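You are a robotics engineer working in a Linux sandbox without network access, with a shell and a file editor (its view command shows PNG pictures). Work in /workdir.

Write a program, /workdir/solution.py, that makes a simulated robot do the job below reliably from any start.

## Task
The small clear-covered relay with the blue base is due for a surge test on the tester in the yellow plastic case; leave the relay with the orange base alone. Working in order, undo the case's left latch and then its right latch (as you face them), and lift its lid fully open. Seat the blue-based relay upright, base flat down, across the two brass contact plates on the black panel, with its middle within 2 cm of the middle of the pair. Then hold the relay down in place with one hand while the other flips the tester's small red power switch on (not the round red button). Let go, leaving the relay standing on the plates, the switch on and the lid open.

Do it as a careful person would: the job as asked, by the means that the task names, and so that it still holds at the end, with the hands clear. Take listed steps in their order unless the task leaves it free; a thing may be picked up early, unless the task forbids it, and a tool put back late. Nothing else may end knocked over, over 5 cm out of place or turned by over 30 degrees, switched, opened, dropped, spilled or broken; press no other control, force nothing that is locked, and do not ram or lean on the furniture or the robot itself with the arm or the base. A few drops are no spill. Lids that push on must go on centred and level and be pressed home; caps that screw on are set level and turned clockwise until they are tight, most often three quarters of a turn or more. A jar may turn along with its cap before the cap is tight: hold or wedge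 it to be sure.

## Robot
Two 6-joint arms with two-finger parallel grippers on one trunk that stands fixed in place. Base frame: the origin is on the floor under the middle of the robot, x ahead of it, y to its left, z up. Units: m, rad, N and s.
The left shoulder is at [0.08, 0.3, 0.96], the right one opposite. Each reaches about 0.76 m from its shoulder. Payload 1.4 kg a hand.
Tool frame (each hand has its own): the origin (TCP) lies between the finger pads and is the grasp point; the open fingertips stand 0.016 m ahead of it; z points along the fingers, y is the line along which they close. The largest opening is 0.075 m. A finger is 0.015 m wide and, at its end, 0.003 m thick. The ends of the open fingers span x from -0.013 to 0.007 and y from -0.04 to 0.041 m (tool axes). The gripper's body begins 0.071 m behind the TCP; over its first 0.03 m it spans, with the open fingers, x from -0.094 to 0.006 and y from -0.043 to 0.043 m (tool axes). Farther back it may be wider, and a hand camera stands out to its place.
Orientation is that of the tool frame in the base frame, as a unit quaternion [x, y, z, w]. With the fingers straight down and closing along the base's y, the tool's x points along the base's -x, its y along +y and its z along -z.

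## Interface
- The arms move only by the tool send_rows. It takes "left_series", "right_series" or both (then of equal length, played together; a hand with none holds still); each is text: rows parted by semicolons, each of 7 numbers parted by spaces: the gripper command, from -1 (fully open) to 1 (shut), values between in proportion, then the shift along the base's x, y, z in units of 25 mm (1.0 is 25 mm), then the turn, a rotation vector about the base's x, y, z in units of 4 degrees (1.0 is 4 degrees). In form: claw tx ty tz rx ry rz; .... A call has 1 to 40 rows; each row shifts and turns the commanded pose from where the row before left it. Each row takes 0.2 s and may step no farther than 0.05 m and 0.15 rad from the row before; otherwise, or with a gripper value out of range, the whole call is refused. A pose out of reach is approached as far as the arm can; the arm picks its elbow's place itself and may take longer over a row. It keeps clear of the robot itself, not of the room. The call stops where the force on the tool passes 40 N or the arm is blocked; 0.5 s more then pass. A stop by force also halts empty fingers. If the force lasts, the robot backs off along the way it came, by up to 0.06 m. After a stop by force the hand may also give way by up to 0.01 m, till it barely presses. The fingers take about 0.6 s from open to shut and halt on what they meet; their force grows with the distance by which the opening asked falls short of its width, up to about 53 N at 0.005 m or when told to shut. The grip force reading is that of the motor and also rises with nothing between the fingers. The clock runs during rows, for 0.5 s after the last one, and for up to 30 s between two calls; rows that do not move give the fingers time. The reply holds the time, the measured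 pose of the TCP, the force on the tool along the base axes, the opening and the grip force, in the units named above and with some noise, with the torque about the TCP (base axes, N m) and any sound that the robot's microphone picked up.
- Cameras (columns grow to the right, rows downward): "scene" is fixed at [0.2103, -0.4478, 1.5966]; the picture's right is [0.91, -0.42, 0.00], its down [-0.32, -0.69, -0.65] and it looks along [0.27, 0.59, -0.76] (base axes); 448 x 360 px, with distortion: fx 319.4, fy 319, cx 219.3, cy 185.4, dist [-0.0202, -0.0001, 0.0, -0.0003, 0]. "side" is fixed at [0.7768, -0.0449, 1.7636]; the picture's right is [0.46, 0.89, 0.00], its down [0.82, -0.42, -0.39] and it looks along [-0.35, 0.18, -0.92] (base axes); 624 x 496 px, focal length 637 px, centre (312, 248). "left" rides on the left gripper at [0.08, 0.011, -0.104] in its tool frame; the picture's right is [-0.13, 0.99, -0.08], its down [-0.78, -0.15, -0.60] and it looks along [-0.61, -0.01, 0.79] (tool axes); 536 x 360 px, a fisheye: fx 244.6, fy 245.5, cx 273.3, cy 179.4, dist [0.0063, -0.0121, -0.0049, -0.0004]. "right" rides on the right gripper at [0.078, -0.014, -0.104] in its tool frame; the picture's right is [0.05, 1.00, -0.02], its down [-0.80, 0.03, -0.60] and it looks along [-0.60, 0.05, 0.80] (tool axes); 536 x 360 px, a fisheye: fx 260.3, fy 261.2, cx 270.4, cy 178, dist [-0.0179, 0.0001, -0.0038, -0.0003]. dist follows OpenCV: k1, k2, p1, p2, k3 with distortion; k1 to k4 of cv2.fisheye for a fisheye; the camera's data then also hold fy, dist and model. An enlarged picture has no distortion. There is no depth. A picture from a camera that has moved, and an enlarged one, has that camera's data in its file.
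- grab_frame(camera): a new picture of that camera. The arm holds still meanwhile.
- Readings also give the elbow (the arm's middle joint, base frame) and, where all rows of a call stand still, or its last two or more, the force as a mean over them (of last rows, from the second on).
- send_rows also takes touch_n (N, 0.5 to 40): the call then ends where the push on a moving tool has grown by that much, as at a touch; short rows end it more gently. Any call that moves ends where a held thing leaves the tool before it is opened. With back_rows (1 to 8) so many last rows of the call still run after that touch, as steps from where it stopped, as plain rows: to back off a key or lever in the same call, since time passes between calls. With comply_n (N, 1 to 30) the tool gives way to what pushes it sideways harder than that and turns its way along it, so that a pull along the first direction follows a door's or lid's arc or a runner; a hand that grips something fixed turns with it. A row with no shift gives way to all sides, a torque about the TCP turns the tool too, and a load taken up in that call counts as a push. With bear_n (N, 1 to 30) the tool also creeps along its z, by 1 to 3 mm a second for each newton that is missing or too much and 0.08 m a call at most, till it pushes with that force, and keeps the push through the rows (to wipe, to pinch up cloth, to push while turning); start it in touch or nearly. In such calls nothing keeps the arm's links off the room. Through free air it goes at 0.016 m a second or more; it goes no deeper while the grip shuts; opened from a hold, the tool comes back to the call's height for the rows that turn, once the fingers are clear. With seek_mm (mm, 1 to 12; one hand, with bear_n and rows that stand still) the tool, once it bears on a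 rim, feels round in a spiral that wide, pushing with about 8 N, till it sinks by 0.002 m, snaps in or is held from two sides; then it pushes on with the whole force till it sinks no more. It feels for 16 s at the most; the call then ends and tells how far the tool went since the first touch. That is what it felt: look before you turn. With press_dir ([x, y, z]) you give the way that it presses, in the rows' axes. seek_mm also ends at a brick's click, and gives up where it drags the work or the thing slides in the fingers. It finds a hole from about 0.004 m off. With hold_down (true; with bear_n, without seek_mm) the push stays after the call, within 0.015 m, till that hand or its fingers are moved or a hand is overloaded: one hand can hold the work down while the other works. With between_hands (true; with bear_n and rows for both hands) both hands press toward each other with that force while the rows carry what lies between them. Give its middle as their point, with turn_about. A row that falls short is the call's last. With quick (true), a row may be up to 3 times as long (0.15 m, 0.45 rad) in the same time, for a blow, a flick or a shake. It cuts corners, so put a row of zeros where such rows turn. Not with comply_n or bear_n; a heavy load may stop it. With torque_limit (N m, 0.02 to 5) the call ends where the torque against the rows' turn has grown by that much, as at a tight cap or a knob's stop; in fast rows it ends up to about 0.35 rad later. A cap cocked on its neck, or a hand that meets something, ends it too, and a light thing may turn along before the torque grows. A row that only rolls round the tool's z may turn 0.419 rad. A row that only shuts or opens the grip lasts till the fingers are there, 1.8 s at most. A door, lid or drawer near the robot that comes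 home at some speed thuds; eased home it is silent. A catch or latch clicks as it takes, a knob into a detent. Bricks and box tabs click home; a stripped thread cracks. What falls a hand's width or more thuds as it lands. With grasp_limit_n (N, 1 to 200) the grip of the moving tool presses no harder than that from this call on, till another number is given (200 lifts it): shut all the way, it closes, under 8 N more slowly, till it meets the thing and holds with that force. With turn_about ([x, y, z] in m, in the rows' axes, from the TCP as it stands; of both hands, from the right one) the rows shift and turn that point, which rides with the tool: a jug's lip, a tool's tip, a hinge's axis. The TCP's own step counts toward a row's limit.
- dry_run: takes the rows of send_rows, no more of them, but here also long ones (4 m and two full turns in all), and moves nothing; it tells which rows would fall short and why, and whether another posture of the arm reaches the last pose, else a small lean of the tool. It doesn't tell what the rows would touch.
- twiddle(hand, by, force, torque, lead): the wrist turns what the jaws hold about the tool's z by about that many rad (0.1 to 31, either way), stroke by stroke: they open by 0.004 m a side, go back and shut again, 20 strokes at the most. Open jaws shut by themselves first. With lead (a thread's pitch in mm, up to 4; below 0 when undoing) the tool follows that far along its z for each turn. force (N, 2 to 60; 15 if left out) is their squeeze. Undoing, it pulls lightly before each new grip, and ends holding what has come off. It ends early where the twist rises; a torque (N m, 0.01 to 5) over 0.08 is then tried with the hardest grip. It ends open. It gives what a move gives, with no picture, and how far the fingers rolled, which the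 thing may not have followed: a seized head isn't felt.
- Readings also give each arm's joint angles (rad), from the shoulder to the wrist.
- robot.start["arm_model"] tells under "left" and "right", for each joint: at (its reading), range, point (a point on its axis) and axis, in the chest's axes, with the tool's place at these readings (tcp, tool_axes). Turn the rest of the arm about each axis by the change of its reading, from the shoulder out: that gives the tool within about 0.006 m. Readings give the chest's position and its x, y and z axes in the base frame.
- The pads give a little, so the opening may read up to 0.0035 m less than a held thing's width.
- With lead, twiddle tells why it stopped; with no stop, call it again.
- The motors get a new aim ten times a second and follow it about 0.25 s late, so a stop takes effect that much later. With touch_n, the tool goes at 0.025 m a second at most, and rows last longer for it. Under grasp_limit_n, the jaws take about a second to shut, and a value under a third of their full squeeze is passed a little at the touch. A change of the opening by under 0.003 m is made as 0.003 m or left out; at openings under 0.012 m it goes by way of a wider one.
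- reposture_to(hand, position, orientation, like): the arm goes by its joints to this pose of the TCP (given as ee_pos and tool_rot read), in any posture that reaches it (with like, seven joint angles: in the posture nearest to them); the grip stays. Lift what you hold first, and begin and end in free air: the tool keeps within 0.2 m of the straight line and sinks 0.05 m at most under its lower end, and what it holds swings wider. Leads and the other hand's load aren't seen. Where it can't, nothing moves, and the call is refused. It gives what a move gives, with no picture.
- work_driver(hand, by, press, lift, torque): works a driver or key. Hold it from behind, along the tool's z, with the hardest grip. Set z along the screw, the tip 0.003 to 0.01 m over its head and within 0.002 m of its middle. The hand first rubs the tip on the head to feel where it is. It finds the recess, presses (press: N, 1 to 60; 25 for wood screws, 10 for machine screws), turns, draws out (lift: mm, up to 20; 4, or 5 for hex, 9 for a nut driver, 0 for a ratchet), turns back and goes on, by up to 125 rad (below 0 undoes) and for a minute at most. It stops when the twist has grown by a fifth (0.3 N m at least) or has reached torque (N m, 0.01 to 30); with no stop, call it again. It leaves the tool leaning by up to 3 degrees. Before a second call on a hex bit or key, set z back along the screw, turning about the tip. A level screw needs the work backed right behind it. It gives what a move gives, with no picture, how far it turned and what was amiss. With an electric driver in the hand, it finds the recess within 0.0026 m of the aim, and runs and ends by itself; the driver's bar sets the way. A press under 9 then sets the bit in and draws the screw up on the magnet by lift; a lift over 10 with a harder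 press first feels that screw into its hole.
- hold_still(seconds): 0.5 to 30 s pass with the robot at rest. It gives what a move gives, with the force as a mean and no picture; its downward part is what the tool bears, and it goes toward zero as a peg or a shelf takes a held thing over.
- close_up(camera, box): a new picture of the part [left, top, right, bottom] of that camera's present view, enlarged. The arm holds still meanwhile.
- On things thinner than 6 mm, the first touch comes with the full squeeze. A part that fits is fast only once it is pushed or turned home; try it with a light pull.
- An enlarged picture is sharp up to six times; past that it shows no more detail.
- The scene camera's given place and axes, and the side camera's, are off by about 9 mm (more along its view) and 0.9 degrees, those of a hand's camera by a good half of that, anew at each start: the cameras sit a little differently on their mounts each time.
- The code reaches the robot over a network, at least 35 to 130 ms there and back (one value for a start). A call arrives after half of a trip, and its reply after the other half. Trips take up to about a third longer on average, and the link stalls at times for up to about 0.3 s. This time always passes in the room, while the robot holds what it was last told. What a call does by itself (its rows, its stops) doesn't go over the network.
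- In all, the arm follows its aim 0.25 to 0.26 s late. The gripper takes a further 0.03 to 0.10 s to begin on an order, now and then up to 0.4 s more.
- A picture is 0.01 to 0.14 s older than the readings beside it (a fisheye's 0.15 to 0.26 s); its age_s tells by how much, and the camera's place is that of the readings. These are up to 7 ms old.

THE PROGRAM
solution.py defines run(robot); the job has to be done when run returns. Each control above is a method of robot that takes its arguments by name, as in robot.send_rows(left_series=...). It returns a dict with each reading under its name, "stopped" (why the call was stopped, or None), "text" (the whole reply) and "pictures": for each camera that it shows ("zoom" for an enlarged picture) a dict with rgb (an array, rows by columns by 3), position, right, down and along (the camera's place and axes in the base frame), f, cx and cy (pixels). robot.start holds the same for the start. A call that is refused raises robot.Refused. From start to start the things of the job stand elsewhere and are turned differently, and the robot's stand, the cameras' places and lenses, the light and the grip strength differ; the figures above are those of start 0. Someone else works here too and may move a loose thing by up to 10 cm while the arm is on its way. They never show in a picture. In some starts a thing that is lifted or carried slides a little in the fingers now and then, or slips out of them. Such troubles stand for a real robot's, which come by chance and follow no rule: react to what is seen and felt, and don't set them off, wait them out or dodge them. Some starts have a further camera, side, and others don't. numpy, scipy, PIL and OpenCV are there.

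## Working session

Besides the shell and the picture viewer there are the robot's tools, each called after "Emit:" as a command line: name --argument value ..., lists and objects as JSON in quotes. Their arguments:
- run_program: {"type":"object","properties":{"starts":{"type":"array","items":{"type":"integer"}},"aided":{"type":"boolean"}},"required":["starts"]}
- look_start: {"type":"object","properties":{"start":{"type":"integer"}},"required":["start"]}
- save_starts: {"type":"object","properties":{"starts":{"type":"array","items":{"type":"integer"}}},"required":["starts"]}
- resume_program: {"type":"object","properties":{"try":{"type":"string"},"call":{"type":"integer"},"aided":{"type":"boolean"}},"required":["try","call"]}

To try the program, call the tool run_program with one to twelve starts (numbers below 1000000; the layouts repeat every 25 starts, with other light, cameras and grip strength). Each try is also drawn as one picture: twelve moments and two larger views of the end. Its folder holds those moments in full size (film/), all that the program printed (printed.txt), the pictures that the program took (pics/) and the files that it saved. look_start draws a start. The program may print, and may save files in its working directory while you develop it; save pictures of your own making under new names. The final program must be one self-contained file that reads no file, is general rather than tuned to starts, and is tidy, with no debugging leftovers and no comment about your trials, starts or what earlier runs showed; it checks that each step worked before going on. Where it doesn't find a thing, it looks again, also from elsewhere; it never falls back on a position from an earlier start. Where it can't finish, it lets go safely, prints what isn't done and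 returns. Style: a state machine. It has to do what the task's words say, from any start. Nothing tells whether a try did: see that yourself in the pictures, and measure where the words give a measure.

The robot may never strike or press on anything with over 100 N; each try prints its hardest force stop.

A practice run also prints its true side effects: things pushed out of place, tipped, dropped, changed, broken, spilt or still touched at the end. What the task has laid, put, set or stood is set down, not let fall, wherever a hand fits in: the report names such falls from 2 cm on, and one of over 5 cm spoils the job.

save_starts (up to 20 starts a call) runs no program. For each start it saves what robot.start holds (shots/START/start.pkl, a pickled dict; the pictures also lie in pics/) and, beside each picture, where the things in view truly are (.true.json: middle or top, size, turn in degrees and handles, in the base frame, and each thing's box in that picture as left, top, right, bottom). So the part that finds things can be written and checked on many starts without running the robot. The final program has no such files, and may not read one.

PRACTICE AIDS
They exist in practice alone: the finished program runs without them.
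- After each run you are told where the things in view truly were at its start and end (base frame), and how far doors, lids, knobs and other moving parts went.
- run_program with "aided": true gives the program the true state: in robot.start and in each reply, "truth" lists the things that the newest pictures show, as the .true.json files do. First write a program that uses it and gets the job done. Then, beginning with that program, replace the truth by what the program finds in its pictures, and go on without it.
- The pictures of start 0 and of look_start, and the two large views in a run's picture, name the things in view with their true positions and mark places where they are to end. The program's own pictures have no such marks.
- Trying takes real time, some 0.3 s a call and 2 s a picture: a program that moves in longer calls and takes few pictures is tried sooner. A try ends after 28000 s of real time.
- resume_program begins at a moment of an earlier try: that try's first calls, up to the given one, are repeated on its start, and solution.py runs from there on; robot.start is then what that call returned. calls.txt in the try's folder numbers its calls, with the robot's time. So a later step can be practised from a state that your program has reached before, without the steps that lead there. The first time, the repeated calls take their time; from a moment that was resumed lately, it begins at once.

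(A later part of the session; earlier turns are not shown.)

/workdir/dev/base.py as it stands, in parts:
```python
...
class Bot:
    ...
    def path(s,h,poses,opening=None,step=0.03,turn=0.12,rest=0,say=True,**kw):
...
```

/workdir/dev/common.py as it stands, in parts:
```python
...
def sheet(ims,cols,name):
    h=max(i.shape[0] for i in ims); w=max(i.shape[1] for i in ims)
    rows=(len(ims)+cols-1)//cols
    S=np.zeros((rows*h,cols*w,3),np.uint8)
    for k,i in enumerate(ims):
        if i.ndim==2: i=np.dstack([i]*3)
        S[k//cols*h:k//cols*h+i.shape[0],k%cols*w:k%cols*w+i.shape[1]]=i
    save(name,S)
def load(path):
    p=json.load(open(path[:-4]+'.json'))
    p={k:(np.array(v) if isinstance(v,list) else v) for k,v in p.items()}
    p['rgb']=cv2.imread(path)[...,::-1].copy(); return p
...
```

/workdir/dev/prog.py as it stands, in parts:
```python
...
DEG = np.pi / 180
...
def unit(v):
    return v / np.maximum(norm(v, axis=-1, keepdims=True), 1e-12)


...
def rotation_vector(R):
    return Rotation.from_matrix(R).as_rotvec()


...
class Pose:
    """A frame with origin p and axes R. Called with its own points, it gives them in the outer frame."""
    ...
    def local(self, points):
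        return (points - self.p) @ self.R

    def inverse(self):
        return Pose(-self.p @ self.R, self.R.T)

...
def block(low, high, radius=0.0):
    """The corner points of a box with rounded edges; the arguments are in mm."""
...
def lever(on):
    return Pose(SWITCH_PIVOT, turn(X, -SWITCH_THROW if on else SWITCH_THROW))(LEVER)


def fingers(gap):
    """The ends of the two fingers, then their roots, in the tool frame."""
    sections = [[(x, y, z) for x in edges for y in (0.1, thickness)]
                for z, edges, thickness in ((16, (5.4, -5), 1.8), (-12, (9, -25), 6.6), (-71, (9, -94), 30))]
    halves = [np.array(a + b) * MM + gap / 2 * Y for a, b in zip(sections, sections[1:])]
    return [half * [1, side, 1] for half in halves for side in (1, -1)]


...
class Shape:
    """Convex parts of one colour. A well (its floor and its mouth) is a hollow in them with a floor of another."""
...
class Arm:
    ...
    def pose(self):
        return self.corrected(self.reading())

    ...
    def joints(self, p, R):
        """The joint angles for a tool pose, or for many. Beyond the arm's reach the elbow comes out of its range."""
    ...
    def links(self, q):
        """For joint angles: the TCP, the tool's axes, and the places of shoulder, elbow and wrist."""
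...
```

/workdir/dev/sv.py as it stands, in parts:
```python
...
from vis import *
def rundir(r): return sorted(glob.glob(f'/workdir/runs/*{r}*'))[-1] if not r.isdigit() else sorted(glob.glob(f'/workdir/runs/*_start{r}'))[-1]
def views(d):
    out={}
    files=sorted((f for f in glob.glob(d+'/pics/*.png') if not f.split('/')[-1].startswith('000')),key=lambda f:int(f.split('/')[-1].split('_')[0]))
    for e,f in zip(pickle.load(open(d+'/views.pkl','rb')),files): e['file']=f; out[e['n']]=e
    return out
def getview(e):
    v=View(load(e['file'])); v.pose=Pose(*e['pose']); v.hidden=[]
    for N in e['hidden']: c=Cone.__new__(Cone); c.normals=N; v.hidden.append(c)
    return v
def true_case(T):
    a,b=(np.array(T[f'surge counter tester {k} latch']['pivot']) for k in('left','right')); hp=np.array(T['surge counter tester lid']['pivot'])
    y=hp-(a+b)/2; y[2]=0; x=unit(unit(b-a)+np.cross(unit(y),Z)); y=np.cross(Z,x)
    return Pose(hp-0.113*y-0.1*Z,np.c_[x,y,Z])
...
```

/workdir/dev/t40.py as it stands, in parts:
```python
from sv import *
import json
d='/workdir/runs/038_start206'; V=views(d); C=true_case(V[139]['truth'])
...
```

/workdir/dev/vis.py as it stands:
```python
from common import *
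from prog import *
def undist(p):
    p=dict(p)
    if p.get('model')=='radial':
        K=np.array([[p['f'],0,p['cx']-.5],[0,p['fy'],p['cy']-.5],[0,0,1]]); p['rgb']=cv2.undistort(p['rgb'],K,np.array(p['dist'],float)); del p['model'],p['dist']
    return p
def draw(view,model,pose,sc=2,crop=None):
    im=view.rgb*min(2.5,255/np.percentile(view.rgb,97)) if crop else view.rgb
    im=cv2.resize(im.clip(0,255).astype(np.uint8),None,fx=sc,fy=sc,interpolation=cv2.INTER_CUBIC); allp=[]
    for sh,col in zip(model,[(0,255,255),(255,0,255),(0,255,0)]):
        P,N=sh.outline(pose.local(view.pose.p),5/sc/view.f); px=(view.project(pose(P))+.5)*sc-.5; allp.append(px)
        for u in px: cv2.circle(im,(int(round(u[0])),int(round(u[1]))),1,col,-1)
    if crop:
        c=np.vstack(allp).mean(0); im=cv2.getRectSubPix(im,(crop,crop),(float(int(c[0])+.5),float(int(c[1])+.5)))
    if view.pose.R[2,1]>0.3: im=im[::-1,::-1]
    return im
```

View /workdir/dev/v/s.png

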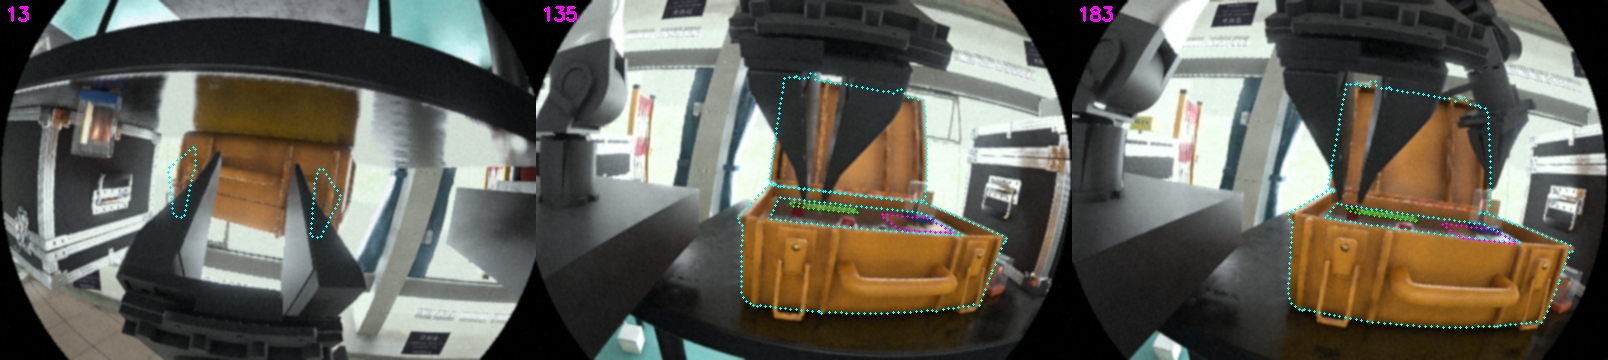

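```bash
cd /workdir/dev && cat > t41.py <<'E'
from sv import *
import json
class A(Arm):
    def __init__(s,foot): s.foot=np.array(foot); s.offset=np.zeros(3); s.skew=np.eye(3)
data=[]
for d in sorted(glob.glob('/workdir/runs/0[23]*_start*')):
    if int(d.split('/')[-1][:3])<24 or not os.path.exists(d+'/views.pkl') or not os.path.exists(d+'/rows.pkl'): continue
    V=views(d); Q=pickle.load(open(d+'/rows.pkl','rb'))
    for side in('left','right'):
        mount=None; seq=[]
        for n,e in sorted(V.items()):
            if e['name']!=side: continue
            qs=[q for q in Q if q['side']==side and q['n']<n]
            if not qs: continue
            q=qs[-1]; rd=Pose(q['ee_pos'],Rotation.from_quat(q['tool_rot']).as_matrix()); arm=A(q['foot'])
            j=json.load(open(e['file'][:-4]+'.json')); given=Pose(j['position'],Rotation.from_matrix(np.c_[j['right'],j['down'],j['along']]).as_matrix())
            for who,vp,P,s in e['fits']:
                if who=='calibrate': nominal=Pose(*vp) if mount is None else nominal; mount=Pose(*P).inverse()@Pose(*vp)
            f=[f for f in e['fits'] if f[0]=='register']
            if f and mount and f[-1][3]>0.58:
                who,vp,P,s=f[-1]; rd=given@nominal.inverse()
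                try: C=true_case(e['truth'])
                except KeyError: continue
                rel=Pose(*P).inverse()@Pose(*vp)@mount.inverse()
                seq.append(dict(n=n,q=arm.joints(rd.p,rd.R),rd=(rd.p,rd.R),true=((C@rel).p,(C@rel).R),scene=((Pose(*e['tester'])@rel).p,(Pose(*e['tester'])@rel).R),s=s,foot=arm.foot,who=q['who'],C=(C.p,C.R)))
        if len(seq)>0: data.append((d[-12:],side,seq))
pickle.dump(data,open('reg.pkl','wb')); print(len(data),sum(len(s) for _,_,s in data))
E
sed -i 's/^import json/import json,os/' t41.py; python3 t41.py
cat > t42.py <<'E'
from prog import *
import pickle
np.set_printoptions(suppress=True,linewidth=200,precision=1)
class A(Arm):
    def __init__(s,foot): s.foot=np.array(foot); s.offset=np.zeros(3); s.skew=np.eye(3)
data=pickle.load(open('reg.pkl','rb'))
def jac(o):
    a=A(o['foot']); p,R,_=a.links(o['q']); P,RR,_=a.links(o['q']+1e-5*np.eye(6))
    return np.vstack([(P-p).T,rotation_vector(RR@R.T).T])/1e-5
def err(o,k): return np.r_[o[k][0]-o['rd'][0],rotation_vector(o[k][1]@o['rd'][1].T)]
if __name__=='__main__':
  for name,side,seq in data:
    if name in('038_start206','036_start153','036_start171'):
        print(name,side)
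        for o in seq:
            y=err(o,'true'); print('  ',o['n'],f"{o['s']:.2f}",'q',(o['q']/DEG).round(),'dp',y[:3]*1000,'dr',y[3:]/DEG,'dq',np.linalg.solve(jac(o),y)/DEG)
E
python3 t42.py
```

```text
119 930
036_start153 left
   114 0.65 q [-51.  44.  69.  17.  -3.  -3.] dp [-6.3  4.5 -0.5] dr [-0.6  1.9  0.7] dq [ 0.2 -1.4  2.   0.1  0.8 -1.7]
   147 0.65 q [-48.  47.  69.  15.  -2.   1.] dp [-5.5  4.4 -0.8] dr [-0.7  1.6  0.8] dq [ 0.2 -1.4  2.2 -0.3  0.6 -1.6]
   171 0.65 q [-46.  48.  67.  15.   2.   4.] dp [-6.7  3.  -2.8] dr [-0.5  1.7  0.4] dq [ 0.  -1.1  2.2 -0.3  0.7 -1.5]
036_start153 right
   13 0.83 q [-12.  23.  77.  60.  -0.  -1.] dp [-1.5  4.6  1.9] dr [ 2.1 -0.4 -1.5] dq [-0.2 -0.5  0.3  0.3 -1.5  1.9]
   19 0.85 q [ 16.  25.  89.  44.  15. -58.] dp [-2.9 -0.1 -3.3] dr [ 1.5  0.3 -1.6] dq [-0.3 -0.1  0.4  0.1 -1.   1.8]
   30 0.83 q [ 18.  25.  88.  46.  17. -57.] dp [-2.6  1.7 -3.2] dr [ 1.6  0.2 -1.1] dq [-0.1 -0.2  0.6 -0.3 -1.1  1.5]
   34 0.85 q [-27.  11. 106.  39.  -4.  82.] dp [1.5 1.5 3.3] dr [ 1.9 -0.8 -1.1] dq [-0.3 -0.1 -0.3  0.4 -1.5  1.5]
   45 0.86 q [-26.   7. 113.  35.  -1.  83.] dp [-0.7 -0.6  2. ] dr [ 2.6 -1.9 -0.9] dq [-1.4 -0.6  1.  -1.  -3.   0.9]
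   49 0.83 q [-18.  -2. 147. -23.   2.  -1.] dp [-0.9  0.2  2.3] dr [ 2.8 -0.2  1.1] dq [-1.8 -0.7 -0.7  2.1 -3.9  0.8]
   65 0.79 q [ -25.   20.  111.   59.  -39. -109.] dp [ 1.  -5.2  7.3] dr [ 1.9 -0.6 -1.6] dq [-1.8  0.1 -1.3  1.8 -1.9 -0.6]
   75 0.76 q [-19.  38.  75.  27. -13. -15.] dp [-1.8  0.2  1.8] dr [ 2.9 -0.3 -0.1] dq [-1.   0.  -0.4  0.8 -2.7  1.2]
   89 0.78 q [-21.  31.  85.  21. -12. -16.] dp [-0.8 -1.1  1.3] dr [ 2.9 -0.6 -0. ] dq [-1.1  0.2 -0.5  0.5 -2.9  1.3]
   95 0.80 q [  7.  11. 123.  16.  15. -68.] dp [-2.5 -2.5 -1.3] dr [ 2.5 -0.5 -1. ] dq [-1.2 -0.9  0.9 -0.5 -2.2  1. ]
   117 0.83 q [-13.  28.  78.  56.   2.   2.] dp [-0.8  1.1  1.9] dr [ 2.6 -0.7 -1.1] dq [-0.9 -0.3  0.   0.2 -2.5  1. ]
   179 0.77 q [ 30.   3. 140.   9.  34. -43.] dp [-2.4 -2.2 -3.3] dr [ 2.3  0.3 -1.1] dq [-1.  -0.7  0.6 -0.1 -1.9  1.3]
   198 0.79 q [-16.  34.  76.  51.   3.   2.] dp [-0.4  0.5  1.8] dr [ 2.6 -0.6 -1.3] dq [-1.  -0.  -0.4  0.6 -2.4  1.2]
036_start171 left
   119 0.65 q [-59.  48.  66.  18. -10.  -8.] dp [ -1.1  13.4 -13. ] dr [1.1 2.5 0.2] dq [ 1.  -0.9  3.   0.3  1.7 -0.7]
   151 0.64 q [-61.  49.  65.  15. -12.  -8.] dp [ -0.6  13.9 -16.7] dr [1.6 2.7 0.1] dq [ 1.1 -0.6  3.1  0.3  1.8 -0.6]
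036_start171 right
   13 0.82 q [-23.  17.  88.  54.  -1.  -2.] dp [-4.9 -8.8  8.8] dr [-2.1 -5.4 -2.7] dq [-1.5 -5.8  6.5 -6.6  0.3  1.2]
   19 0.86 q [  5.  10. 113.  36.  14. -71.] dp [-6.4  0.1 14. ] dr [ 1.1 -6.2 -2.5] dq [ 0.2 -5.9  5.1 -4.8  0.5  2.8]
   30 0.83 q [  2.  10. 114.  39.   8. -76.] dp [-5.5  1.4  7.8] dr [-0.1 -6.2 -2.1] dq [ 0.7 -5.6  6.5 -6.6  1.2  2.6]
   34 0.78 q [-50.  13. 112.  29. -17.  58.] dp [-10.1 -18.2  14.3] dr [-3.  -3.5 -2. ] dq [-3.3 -3.   2.  -3.3 -1.3 -0.8]
   45 0.83 q [-46.  16. 107.  41. -13.  62.] dp [ -9.8 -18.2   6.7] dr [-3.5 -3.9 -2.7] dq [-3.2 -3.7  4.3 -5.7 -0.5 -0.4]
   49 0.80 q [-40.   0. 144. -15. -13. -16.] dp [-11.6 -12.4  19.4] dr [-1.8 -4.4 -1.3] dq [-3.9 -4.6  2.8 -2.6 -2.9 -0.5]
   65 0.64 q [-31.   7. 134.  13.  25.  43.] dp [-6.6 -9.1 13.8] dr [-2.8 -5.6 -2.1] dq [-2.2 -5.8  4.9 -5.4 -0.5  0.1]
   74 0.81 q [-27.  42.  69.  36.   1. -10.] dp [ -9.  -10.5  12.3] dr [-1.5 -5.5 -3.1] dq [-1.6 -6.6 10.6 -9.6 -0.2  1.8]
   90 0.82 q [-30.  33.  80.  31.  -6. -11.] dp [-8.  -9.9 13.1] dr [-1.6 -5.3 -2.3] dq [-1.7 -5.6  8.2 -8.1 -0.7  1.2]
   96 0.79 q [-12.   7. 130.  20.   7. -86.] dp [-8.6 -6.1 13.4] dr [-0.4 -6.4 -2.7] dq [-1.4 -6.3  5.9 -5.8 -0.4  1.5]
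   122 0.82 q [-25.   7. 112.  37.  -6.  -5.] dp [-4.3 -9.1 12.5] dr [-2.  -5.5 -2.2] dq [-1.9 -5.6  4.8 -5.  -0.4  0.5]
   159 0.80 q [ 21.  -7. 143.  34.  23. -38.] dp [-5.6  8.1  4.5] dr [ 2.6 -6.8 -2.6] dq [ 2.5 -6.2  4.1 -3.1  0.9  5.4]
   183 0.80 q [-33.  34.  80.  52.  -4.  -7.] dp [ -6.3 -11.    6.7] dr [-2.7 -4.8 -2.6] dq [-1.8 -5.6  7.8 -7.8 -0.1  0.8]
038_start206 left
   10 0.82 q [40. 17. 81. 72.  0.  0.] dp [-3.6 -3.8 -2.2] dr [-0.   1.1 -1. ] dq [-0.5 -0.4  1.1  0.2 -0.6  0.6]
   19 0.84 q [ 14.  11. 104.  55. -22.  21.] dp [-1.7 -2.2 -0.6] dr [ 0.2  1.1 -0.5] dq [-0.5  0.3 -0.   0.8 -0.5  0.1]
   30 0.77 q [ 11.  12. 106.  54. -24.  19.] dp [ 1.1 -3.9  1. ] dr [ 0.8  1.7 -1.1] dq [-1.3  1.  -1.1  1.6 -1.1 -0. ]
   34 0.85 q [  7.  49.  51.  63. -30.  26.] dp [-1.7 -2.8 -1.8] dr [ 1.3  1.3 -0.9] dq [-0.7 -0.   1.  -0.1 -1.3  0.7]
   45 0.87 q [  5.  51.  47.  66. -32.  25.] dp [-1.4 -4.9 -1.1] dr [ 1.4  0.7 -1.5] dq [-1.  -1.4  3.4 -2.  -1.3  1.1]
   49 0.84 q [  2.  13. 122.  47. -60. -94.] dp [-1.  -2.3  1.5] dr [ 0.6  1.6 -1.1] dq [-0.7  0.2 -0.4  1.1 -0.6  0.7]
   72 0.78 q [40. 38. 74. 30. 20. 21.] dp [-1.3 -6.4 -5.9] dr [ 0.4  1.4 -0.8] dq [-0.8 -0.2  1.   0.3 -0.9  0.8]
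   88 0.79 q [43. 30. 85. 24. 23. 23.] dp [-1.2 -5.6 -6.6] dr [ 0.2  1.5 -0.7] dq [-0.7  0.   0.7  0.5 -0.9  0.8]
   94 0.79 q [  3.  41.  80.  59. -39.  -0.] dp [ 0.1 -1.9  1.2] dr [ 0.8  1.6 -1.1] dq [-0.6  0.8 -1.   1.3 -0.9  0.6]
   118 0.78 q [-23.  37.  90.  68. -36. -25.] dp [4.  0.1 1.8] dr [ 1.3  0.7 -1.2] dq [-0.3  1.3 -1.8  1.2 -1.2  0.8]
   138 0.78 q [ 17.  10. 106.  34.   2.   0.] dp [-3.1 -1.3 -1.6] dr [ 0.9  1.3 -0.7] dq [-0.6  0.1 -0.2  1.  -1.   0.7]
   191 0.80 q [-26.  31.  98.  63. -37. -21.] dp [4. 1. 3.] dr [ 1.5  0.5 -1.2] dq [-0.2  0.9 -1.4  1.  -1.3  0.9]
   216 0.81 q [34. 34. 79. 47.  2.  0.] dp [-2.5 -3.5 -2.8] dr [ 0.3  1.4 -1. ] dq [-0.6  0.2  0.2  0.7 -0.8  0.8]
038_start206 right
   135 0.59 q [67. 44. 67. 19. -9. -7.] dp [ 10.  -18.8 -22.6] dr [-3.8  2.1 -0.9] dq [-1.8  0.5  1.7  2.2 -1.  -0.2]
   183 0.60 q [70. 50. 59. 18. -9. -7.] dp [  5.2 -14.3 -26.6] dr [-3.9  2.  -1.1] dq [-1.   0.9  1.8  1.6 -0.2  0.5]
```

```bash
cd /workdir/dev && cat > t43.py <<'E'
from t42 import *
from scipy.optimize import minimize
def cross(v): return np.cross(np.eye(3),v)
def basis(o):
    p,R=o['rd']; J=jac(o); a=A(o['foot']); _,_,(sh,el,wr)=a.links(o['q'])
    ax=unit(el-sh); roll=np.r_[np.cross(ax,p-sh),ax][:,None]
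    c=o['C'][0]
    B=np.block([[np.eye(3),np.cross(np.eye(3),p-c).T],[np.zeros((3,3)),np.eye(3)]])
    M=np.block([[R,np.zeros((3,3))],[np.zeros((3,3)),R]])
    return np.hstack([J,roll,B,M])
for _,_,seq in data:
    for o in seq: o['H']=basis(o); o['y']=err(o,'scene')
def tiperr(o,d): return d[:3]+np.cross(d[3:],o['rd'][1]@TIP)
def evaluate(sig,hist=True,noise=(0.002,0.01)):
    out=[]
    S=np.diag(np.array(sig)**2); N=np.repeat(noise,3)**2
    for name,side,seq in data:
        for i in range(1,len(seq)):
            a,b=seq[i-1],seq[i]
            if norm(a['C'][0]-b['C'][0])>0.002 or norm(a['q']-b['q'])<0.3: continue
            past=seq[:i] if hist else [a]
            H=np.vstack([o['H'] for o in past]); y=np.concatenate([o['y'] for o in past])
            x=S@H.T@np.linalg.solve(H@S@H.T+np.diag(np.tile(N,len(past))),y)
            new=b['y']-a['y']-(b['H']-a['H'])@x
            old=b['y']-np.r_[a['y'][:3],b['rd'][1]@a['rd'][1].T@a['y'][3:]]
            out.append([norm(tiperr(b,old))*1000,norm(old[3:])/DEG,norm(tiperr(b,new))*1000,norm(new[3:])/DEG])
    return np.array(out)
def rep(l,o): print(l,len(o),'rms',np.sqrt((o**2).mean(0)),'p90',np.percentile(o,90,0),'p99',np.percentile(o,99,0))
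if __name__=='__main__':
  for hist in(False,True):
    rep(f'joints only {hist}',evaluate([0.035]*6+[0]*13,hist))
    rep(f'j+shift {hist}',evaluate([0.035]*6+[0]+[0.008]*3+[0]*9,hist))
    rep(f'j+base {hist}',evaluate([0.035]*6+[0]+[0.008]*3+[0.01]*3+[0]*6,hist))
    rep(f'j+shift+mrot {hist}',evaluate([0.035]*6+[0]+[0.008]*3+[0]*6+[0.01]*3,hist))
    rep(f'j+base+mount {hist}',evaluate([0.035]*6+[0]+[0.008]*3+[0.01]*3+[0.003]*3+[0.01]*3,hist))
    rep(f'all {hist}',evaluate([0.035]*7+[0.008]*3+[0.01]*3+[0.003]*3+[0.01]*3,hist))
E
python3 t43.py
```

```text
joints only False 394 rms [ 9.5  3.7 11.6  1.8] p90 [12.5  6.1 16.8  2.4] p99 [26.2 10.9 36.3  6.2]
j+shift False 394 rms [9.5 3.7 8.7 1.6] p90 [12.5  6.1 11.4  2.1] p99 [26.2 10.9 22.7  5.6]
j+base False 394 rms [9.5 3.7 8.9 1.6] p90 [12.5  6.1 11.9  2.1] p99 [26.2 10.9 22.3  5.1]
j+shift+mrot False 394 rms [9.5 3.7 8.7 1.6] p90 [12.5  6.1 11.3  2. ] p99 [26.2 10.9 22.8  4.8]
j+base+mount False 394 rms [9.5 3.7 8.9 1.6] p90 [12.5  6.1 11.9  2. ] p99 [26.2 10.9 21.9  4.9]
all False 394 rms [9.5 3.7 9.  1.6] p90 [12.5  6.1 11.9  2. ] p99 [26.2 10.9 22.8  4.8]
joints only True 394 rms [ 9.5  3.7 10.8  1.6] p90 [12.5  6.1 15.1  2.1] p99 [26.2 10.9 30.   4.8]
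j+shift True 394 rms [9.5 3.7 6.7 1.5] p90 [12.5  6.1  6.9  1.8] p99 [26.2 10.9 18.3  4.6]
j+base True 394 rms [9.5 3.7 6.7 1.5] p90 [12.5  6.1  7.   1.7] p99 [26.2 10.9 19.4  4.6]
j+shift+mrot True 394 rms [9.5 3.7 6.7 1.3] p90 [12.5  6.1  7.   1.6] p99 [26.2 10.9 18.4  3.4]
j+base+mount True 394 rms [9.5 3.7 6.7 1.3] p90 [12.5  6.1  7.2  1.5] p99 [26.2 10.9 20.4  3.3]
all True 394 rms [9.5 3.7 6.8 1.3] p90 [12.5  6.1  7.3  1.6] p99 [26.2 10.9 20.7  3.3]
```

```bash
cd /workdir/dev && cat > t44.py <<'E'
from sv import *
import json
ims=[]
for r,n in [a.split(':') for a in sys.argv[1:]]:
    n=int(n); d=rundir(r); V=views(d); e=V[n]; v=getview(e); side=e['name']
    Q=pickle.load(open(d+'/rows.pkl','rb'))
    cal=[f for k,x in sorted(V.items()) if x['name']==side for f in x['fits'] if f[0]=='calibrate'][-1]
    mount=Pose(*cal[2]).inverse()@Pose(*cal[1])
    v.pose=Pose(*e['fits'][-1][1]); T=Pose(*e['tester']); hand=v.pose@mount.inverse(); H=T.inverse()@hand
    print(r,n,'cam',T.local(v.pose.p)*1000,'tip',H(TIP)*1000,[round(f[3],2) for f in e['fits']])
    ims.append(lab(draw(v,[Shape(red,[lever(0)]),Shape(red,[H(p) for p in fingers(0.008)[:2]]),Shape(yellow,BODY,WELL)],T,1),f'{r}:{n}'))
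sheet(ims,3,'/workdir/dev/v/s.png')
E
python3 t44.py 038_start206:136 038_start206:184 036_start153:115
```

```text
038_start206 136 cam [-106.58341495 -316.16605876  160.25521466] tip [ -94.43637929 -174.03016892  137.15466707] [np.float64(0.56), np.float64(0.72)]
038_start206 184 cam [ -96.02409651 -306.81207925  143.79011224] tip [-101.63781177 -163.24822869  128.24328073] [np.float64(0.67), np.float64(0.76)]
036_start153 115 cam [-189.89279531 -278.53503456  160.87589445] tip [-127.67476646 -140.03751766  148.22307864] [np.float64(0.64), np.float64(0.41)]
```

View /workdir/dev/v/s.png

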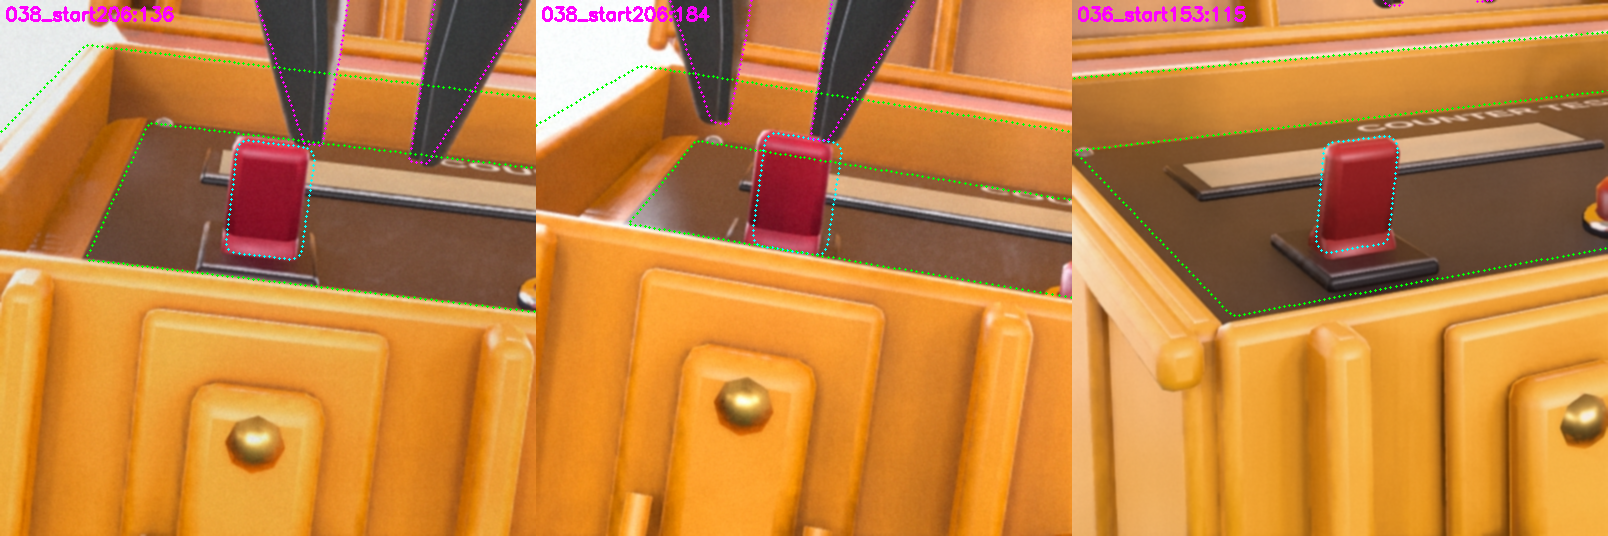

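```bash
cd /workdir/dev && cat > t45.py <<'E'
from t43 import *
from sv import views
import glob
sig=np.array([0.035]*6+[0]+[0.008]*3+[0.0]*3+[0.0]*3+[0.01]*3); S=np.diag(sig**2); N=np.repeat((0.002,0.01),3)**2
for name,side,seq in data:
    d=glob.glob('/workdir/runs/*'+name.split('/')[-1])[0]
    if int(d.split('/')[-1][:3])<33: continue
    Q=[q for q in pickle.load(open(d+'/rows.pkl','rb')) if q['side']==side and 'flip' in q['who'] and 'feel' in q['who']]
    if not Q: continue
    k=0
    while k+1<len(Q) and Q[k+1]['n']==Q[k]['n']+1: k+=1
    q=Q[k]; past=[o for o in seq if o['n']<q['n']]
    if not past or q['n']-past[-1]['n']>45: continue
    a=past[-1]; R=Rotation.from_quat(q['tool_rot']).as_matrix(); p=np.array(q['ee_pos'])
    b=dict(rd=(p,R),foot=a['foot'],C=a['C'],q=A(a['foot']).joints(p,R)); b['H']=basis(b)
    H=np.vstack([o['H'] for o in past]); y=np.concatenate([o['y'] for o in past])
    x=S@H.T@np.linalg.solve(H@S@H.T+np.diag(np.tile(N,len(past))),y)
    new=a['y']+(b['H']-a['H'])@x; old=np.r_[a['y'][:3],R@a['rd'][1].T@a['y'][3:]]
    T=Pose(*views(d)[a['n']]['tester'])
    print(name,side[0],len(past),'old',T.local(p+R@TIP+tiperr(b,old))*1000,'new-old',tiperr(b,new-old)@T.R*1000,'tilt',round(np.arccos(-R[2,2])/DEG),'look tip',T.local(Pose(*a['scene'])(TIP))*1000)
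E
python3 t45.py
```

```text
033_start131 r 1 old [-94.1 -48.6  95.4] new-old [ 4.7  4.4 -5.3] tilt 74 look tip [-111.3 -165.6  127.9]
033_start132 l 1 old [-97.7 -46.9  94.1] new-old [2.1 0.1 1. ] tilt 69 look tip [-142.4 -142.   153.7]
033_start135 l 3 old [-100.8  -45.8   95.4] new-old [-0.   0.3  0.1] tilt 48 look tip [-108.   -87.8  133.6]
033_start136 l 1 old [-98.1 -47.5  96.6] new-old [ 0.5  2.9 -3.8] tilt 74 look tip [-154.7 -102.5  130.5]
033_start137 l 5 old [-99.9 -44.9  93.9] new-old [-0.2 -0.7 -0.6] tilt 48 look tip [-104.9  -82.3  145.1]
033_start138 l 3 old [-103.3  -47.4   93.1] new-old [-0.3 -0.2 -0.3] tilt 51 look tip [-107.7  -86.7  134.8]
033_start139 l 1 old [-97.9 -40.8  98.3] new-old [-0.2  2.   4.8] tilt 72 look tip [-140.  -151.   170.1]
033_start141 l 5 old [-100.8  -48.8   94.7] new-old [-1.  -1.2 -0.2] tilt 50 look tip [-98.7 -77.6 141.4]
033_start145 l 1 old [-96.8 -45.6  95.8] new-old [ 0.6  2.  -3.6] tilt 72 look tip [-146.5 -129.2  129.8]
033_start146 l 1 old [-98.3 -49.8  93.3] new-old [ 1.2  2.2 -2.4] tilt 73 look tip [-139.6 -113.3  135.1]
034_start114 l 1 old [-94.  -45.1  99.3] new-old [4.4 0.3 3.7] tilt 66 look tip [-110.3 -143.1  167. ]
034_start132 l 1 old [-97.8 -46.5  93. ] new-old [2.2 0.1 0.9] tilt 68 look tip [-141.6 -142.1  154.6]
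034_start138 l 3 old [-99.9 -47.5  96.9] new-old [-0.1 -0.1 -0.2] tilt 50 look tip [-108.9  -88.   135.1]
034_start146 l 1 old [-95.9 -47.7  98.6] new-old [ 1.6  2.3 -2.9] tilt 74 look tip [-142.3 -115.3  131.6]
034_start157 l 1 old [-98.2 -45.5  92.2] new-old [ 1.  -2.1 -0.3] tilt 70 look tip [-137.9 -144.6  153.4]
034_start171 l 1 old [-97.6 -49.2  92.7] new-old [-0.2  3.5 -1.9] tilt 72 look tip [-155.5  -96.2  136.2]
036_start153 l 1 old [-92.4 -51.5 102.3] new-old [ 2.8  0.  -0.5] tilt 71 look tip [-127.7 -140.   148.2]
036_start154 l 1 old [-100.1  -37.   101.6] new-old [ 1.  -1.8  2.4] tilt 73 look tip [-139.6 -129.6  147. ]
036_start156 r 1 old [-98.1 -40.1 105.1] new-old [ 5.1  4.9 -5.8] tilt 80 look tip [-111.6 -150.8  123.2]
036_start159 l 3 old [-100.3  -46.1   99. ] new-old [-1.9 -1.9 -1.7] tilt 49 look tip [-111.7  -92.3  131.2]
036_start161 l 1 old [-97.9 -51.3  97.9] new-old [ 2.3  4.3 -4.3] tilt 75 look tip [-153.5 -103.6  123.9]
036_start170 l 1 old [-99.5 -50.6  95. ] new-old [-0.1  1.1 -3.1] tilt 72 look tip [-158.9 -125.1  126.4]
036_start171 l 1 old [-97.4 -53.1  97.3] new-old [-0.2  3.1 -1.8] tilt 71 look tip [-154.8  -97.6  135.6]
036_start182 l 1 old [-98.8 -47.5 103.3] new-old [ 2.6 -0.   0.9] tilt 75 look tip [-142.7 -135.7  164.2]
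038_start202 l 3 old [-100.1  -45.7   96.9] new-old [-1.1 -1.  -0.7] tilt 49 look tip [-99.1 -77.6 138.4]
038_start206 r 1 old [-98.7 -38.5  97.3] new-old [ 6.   5.5 -4.6] tilt 76 look tip [ -94.4 -174.   137.2]
```

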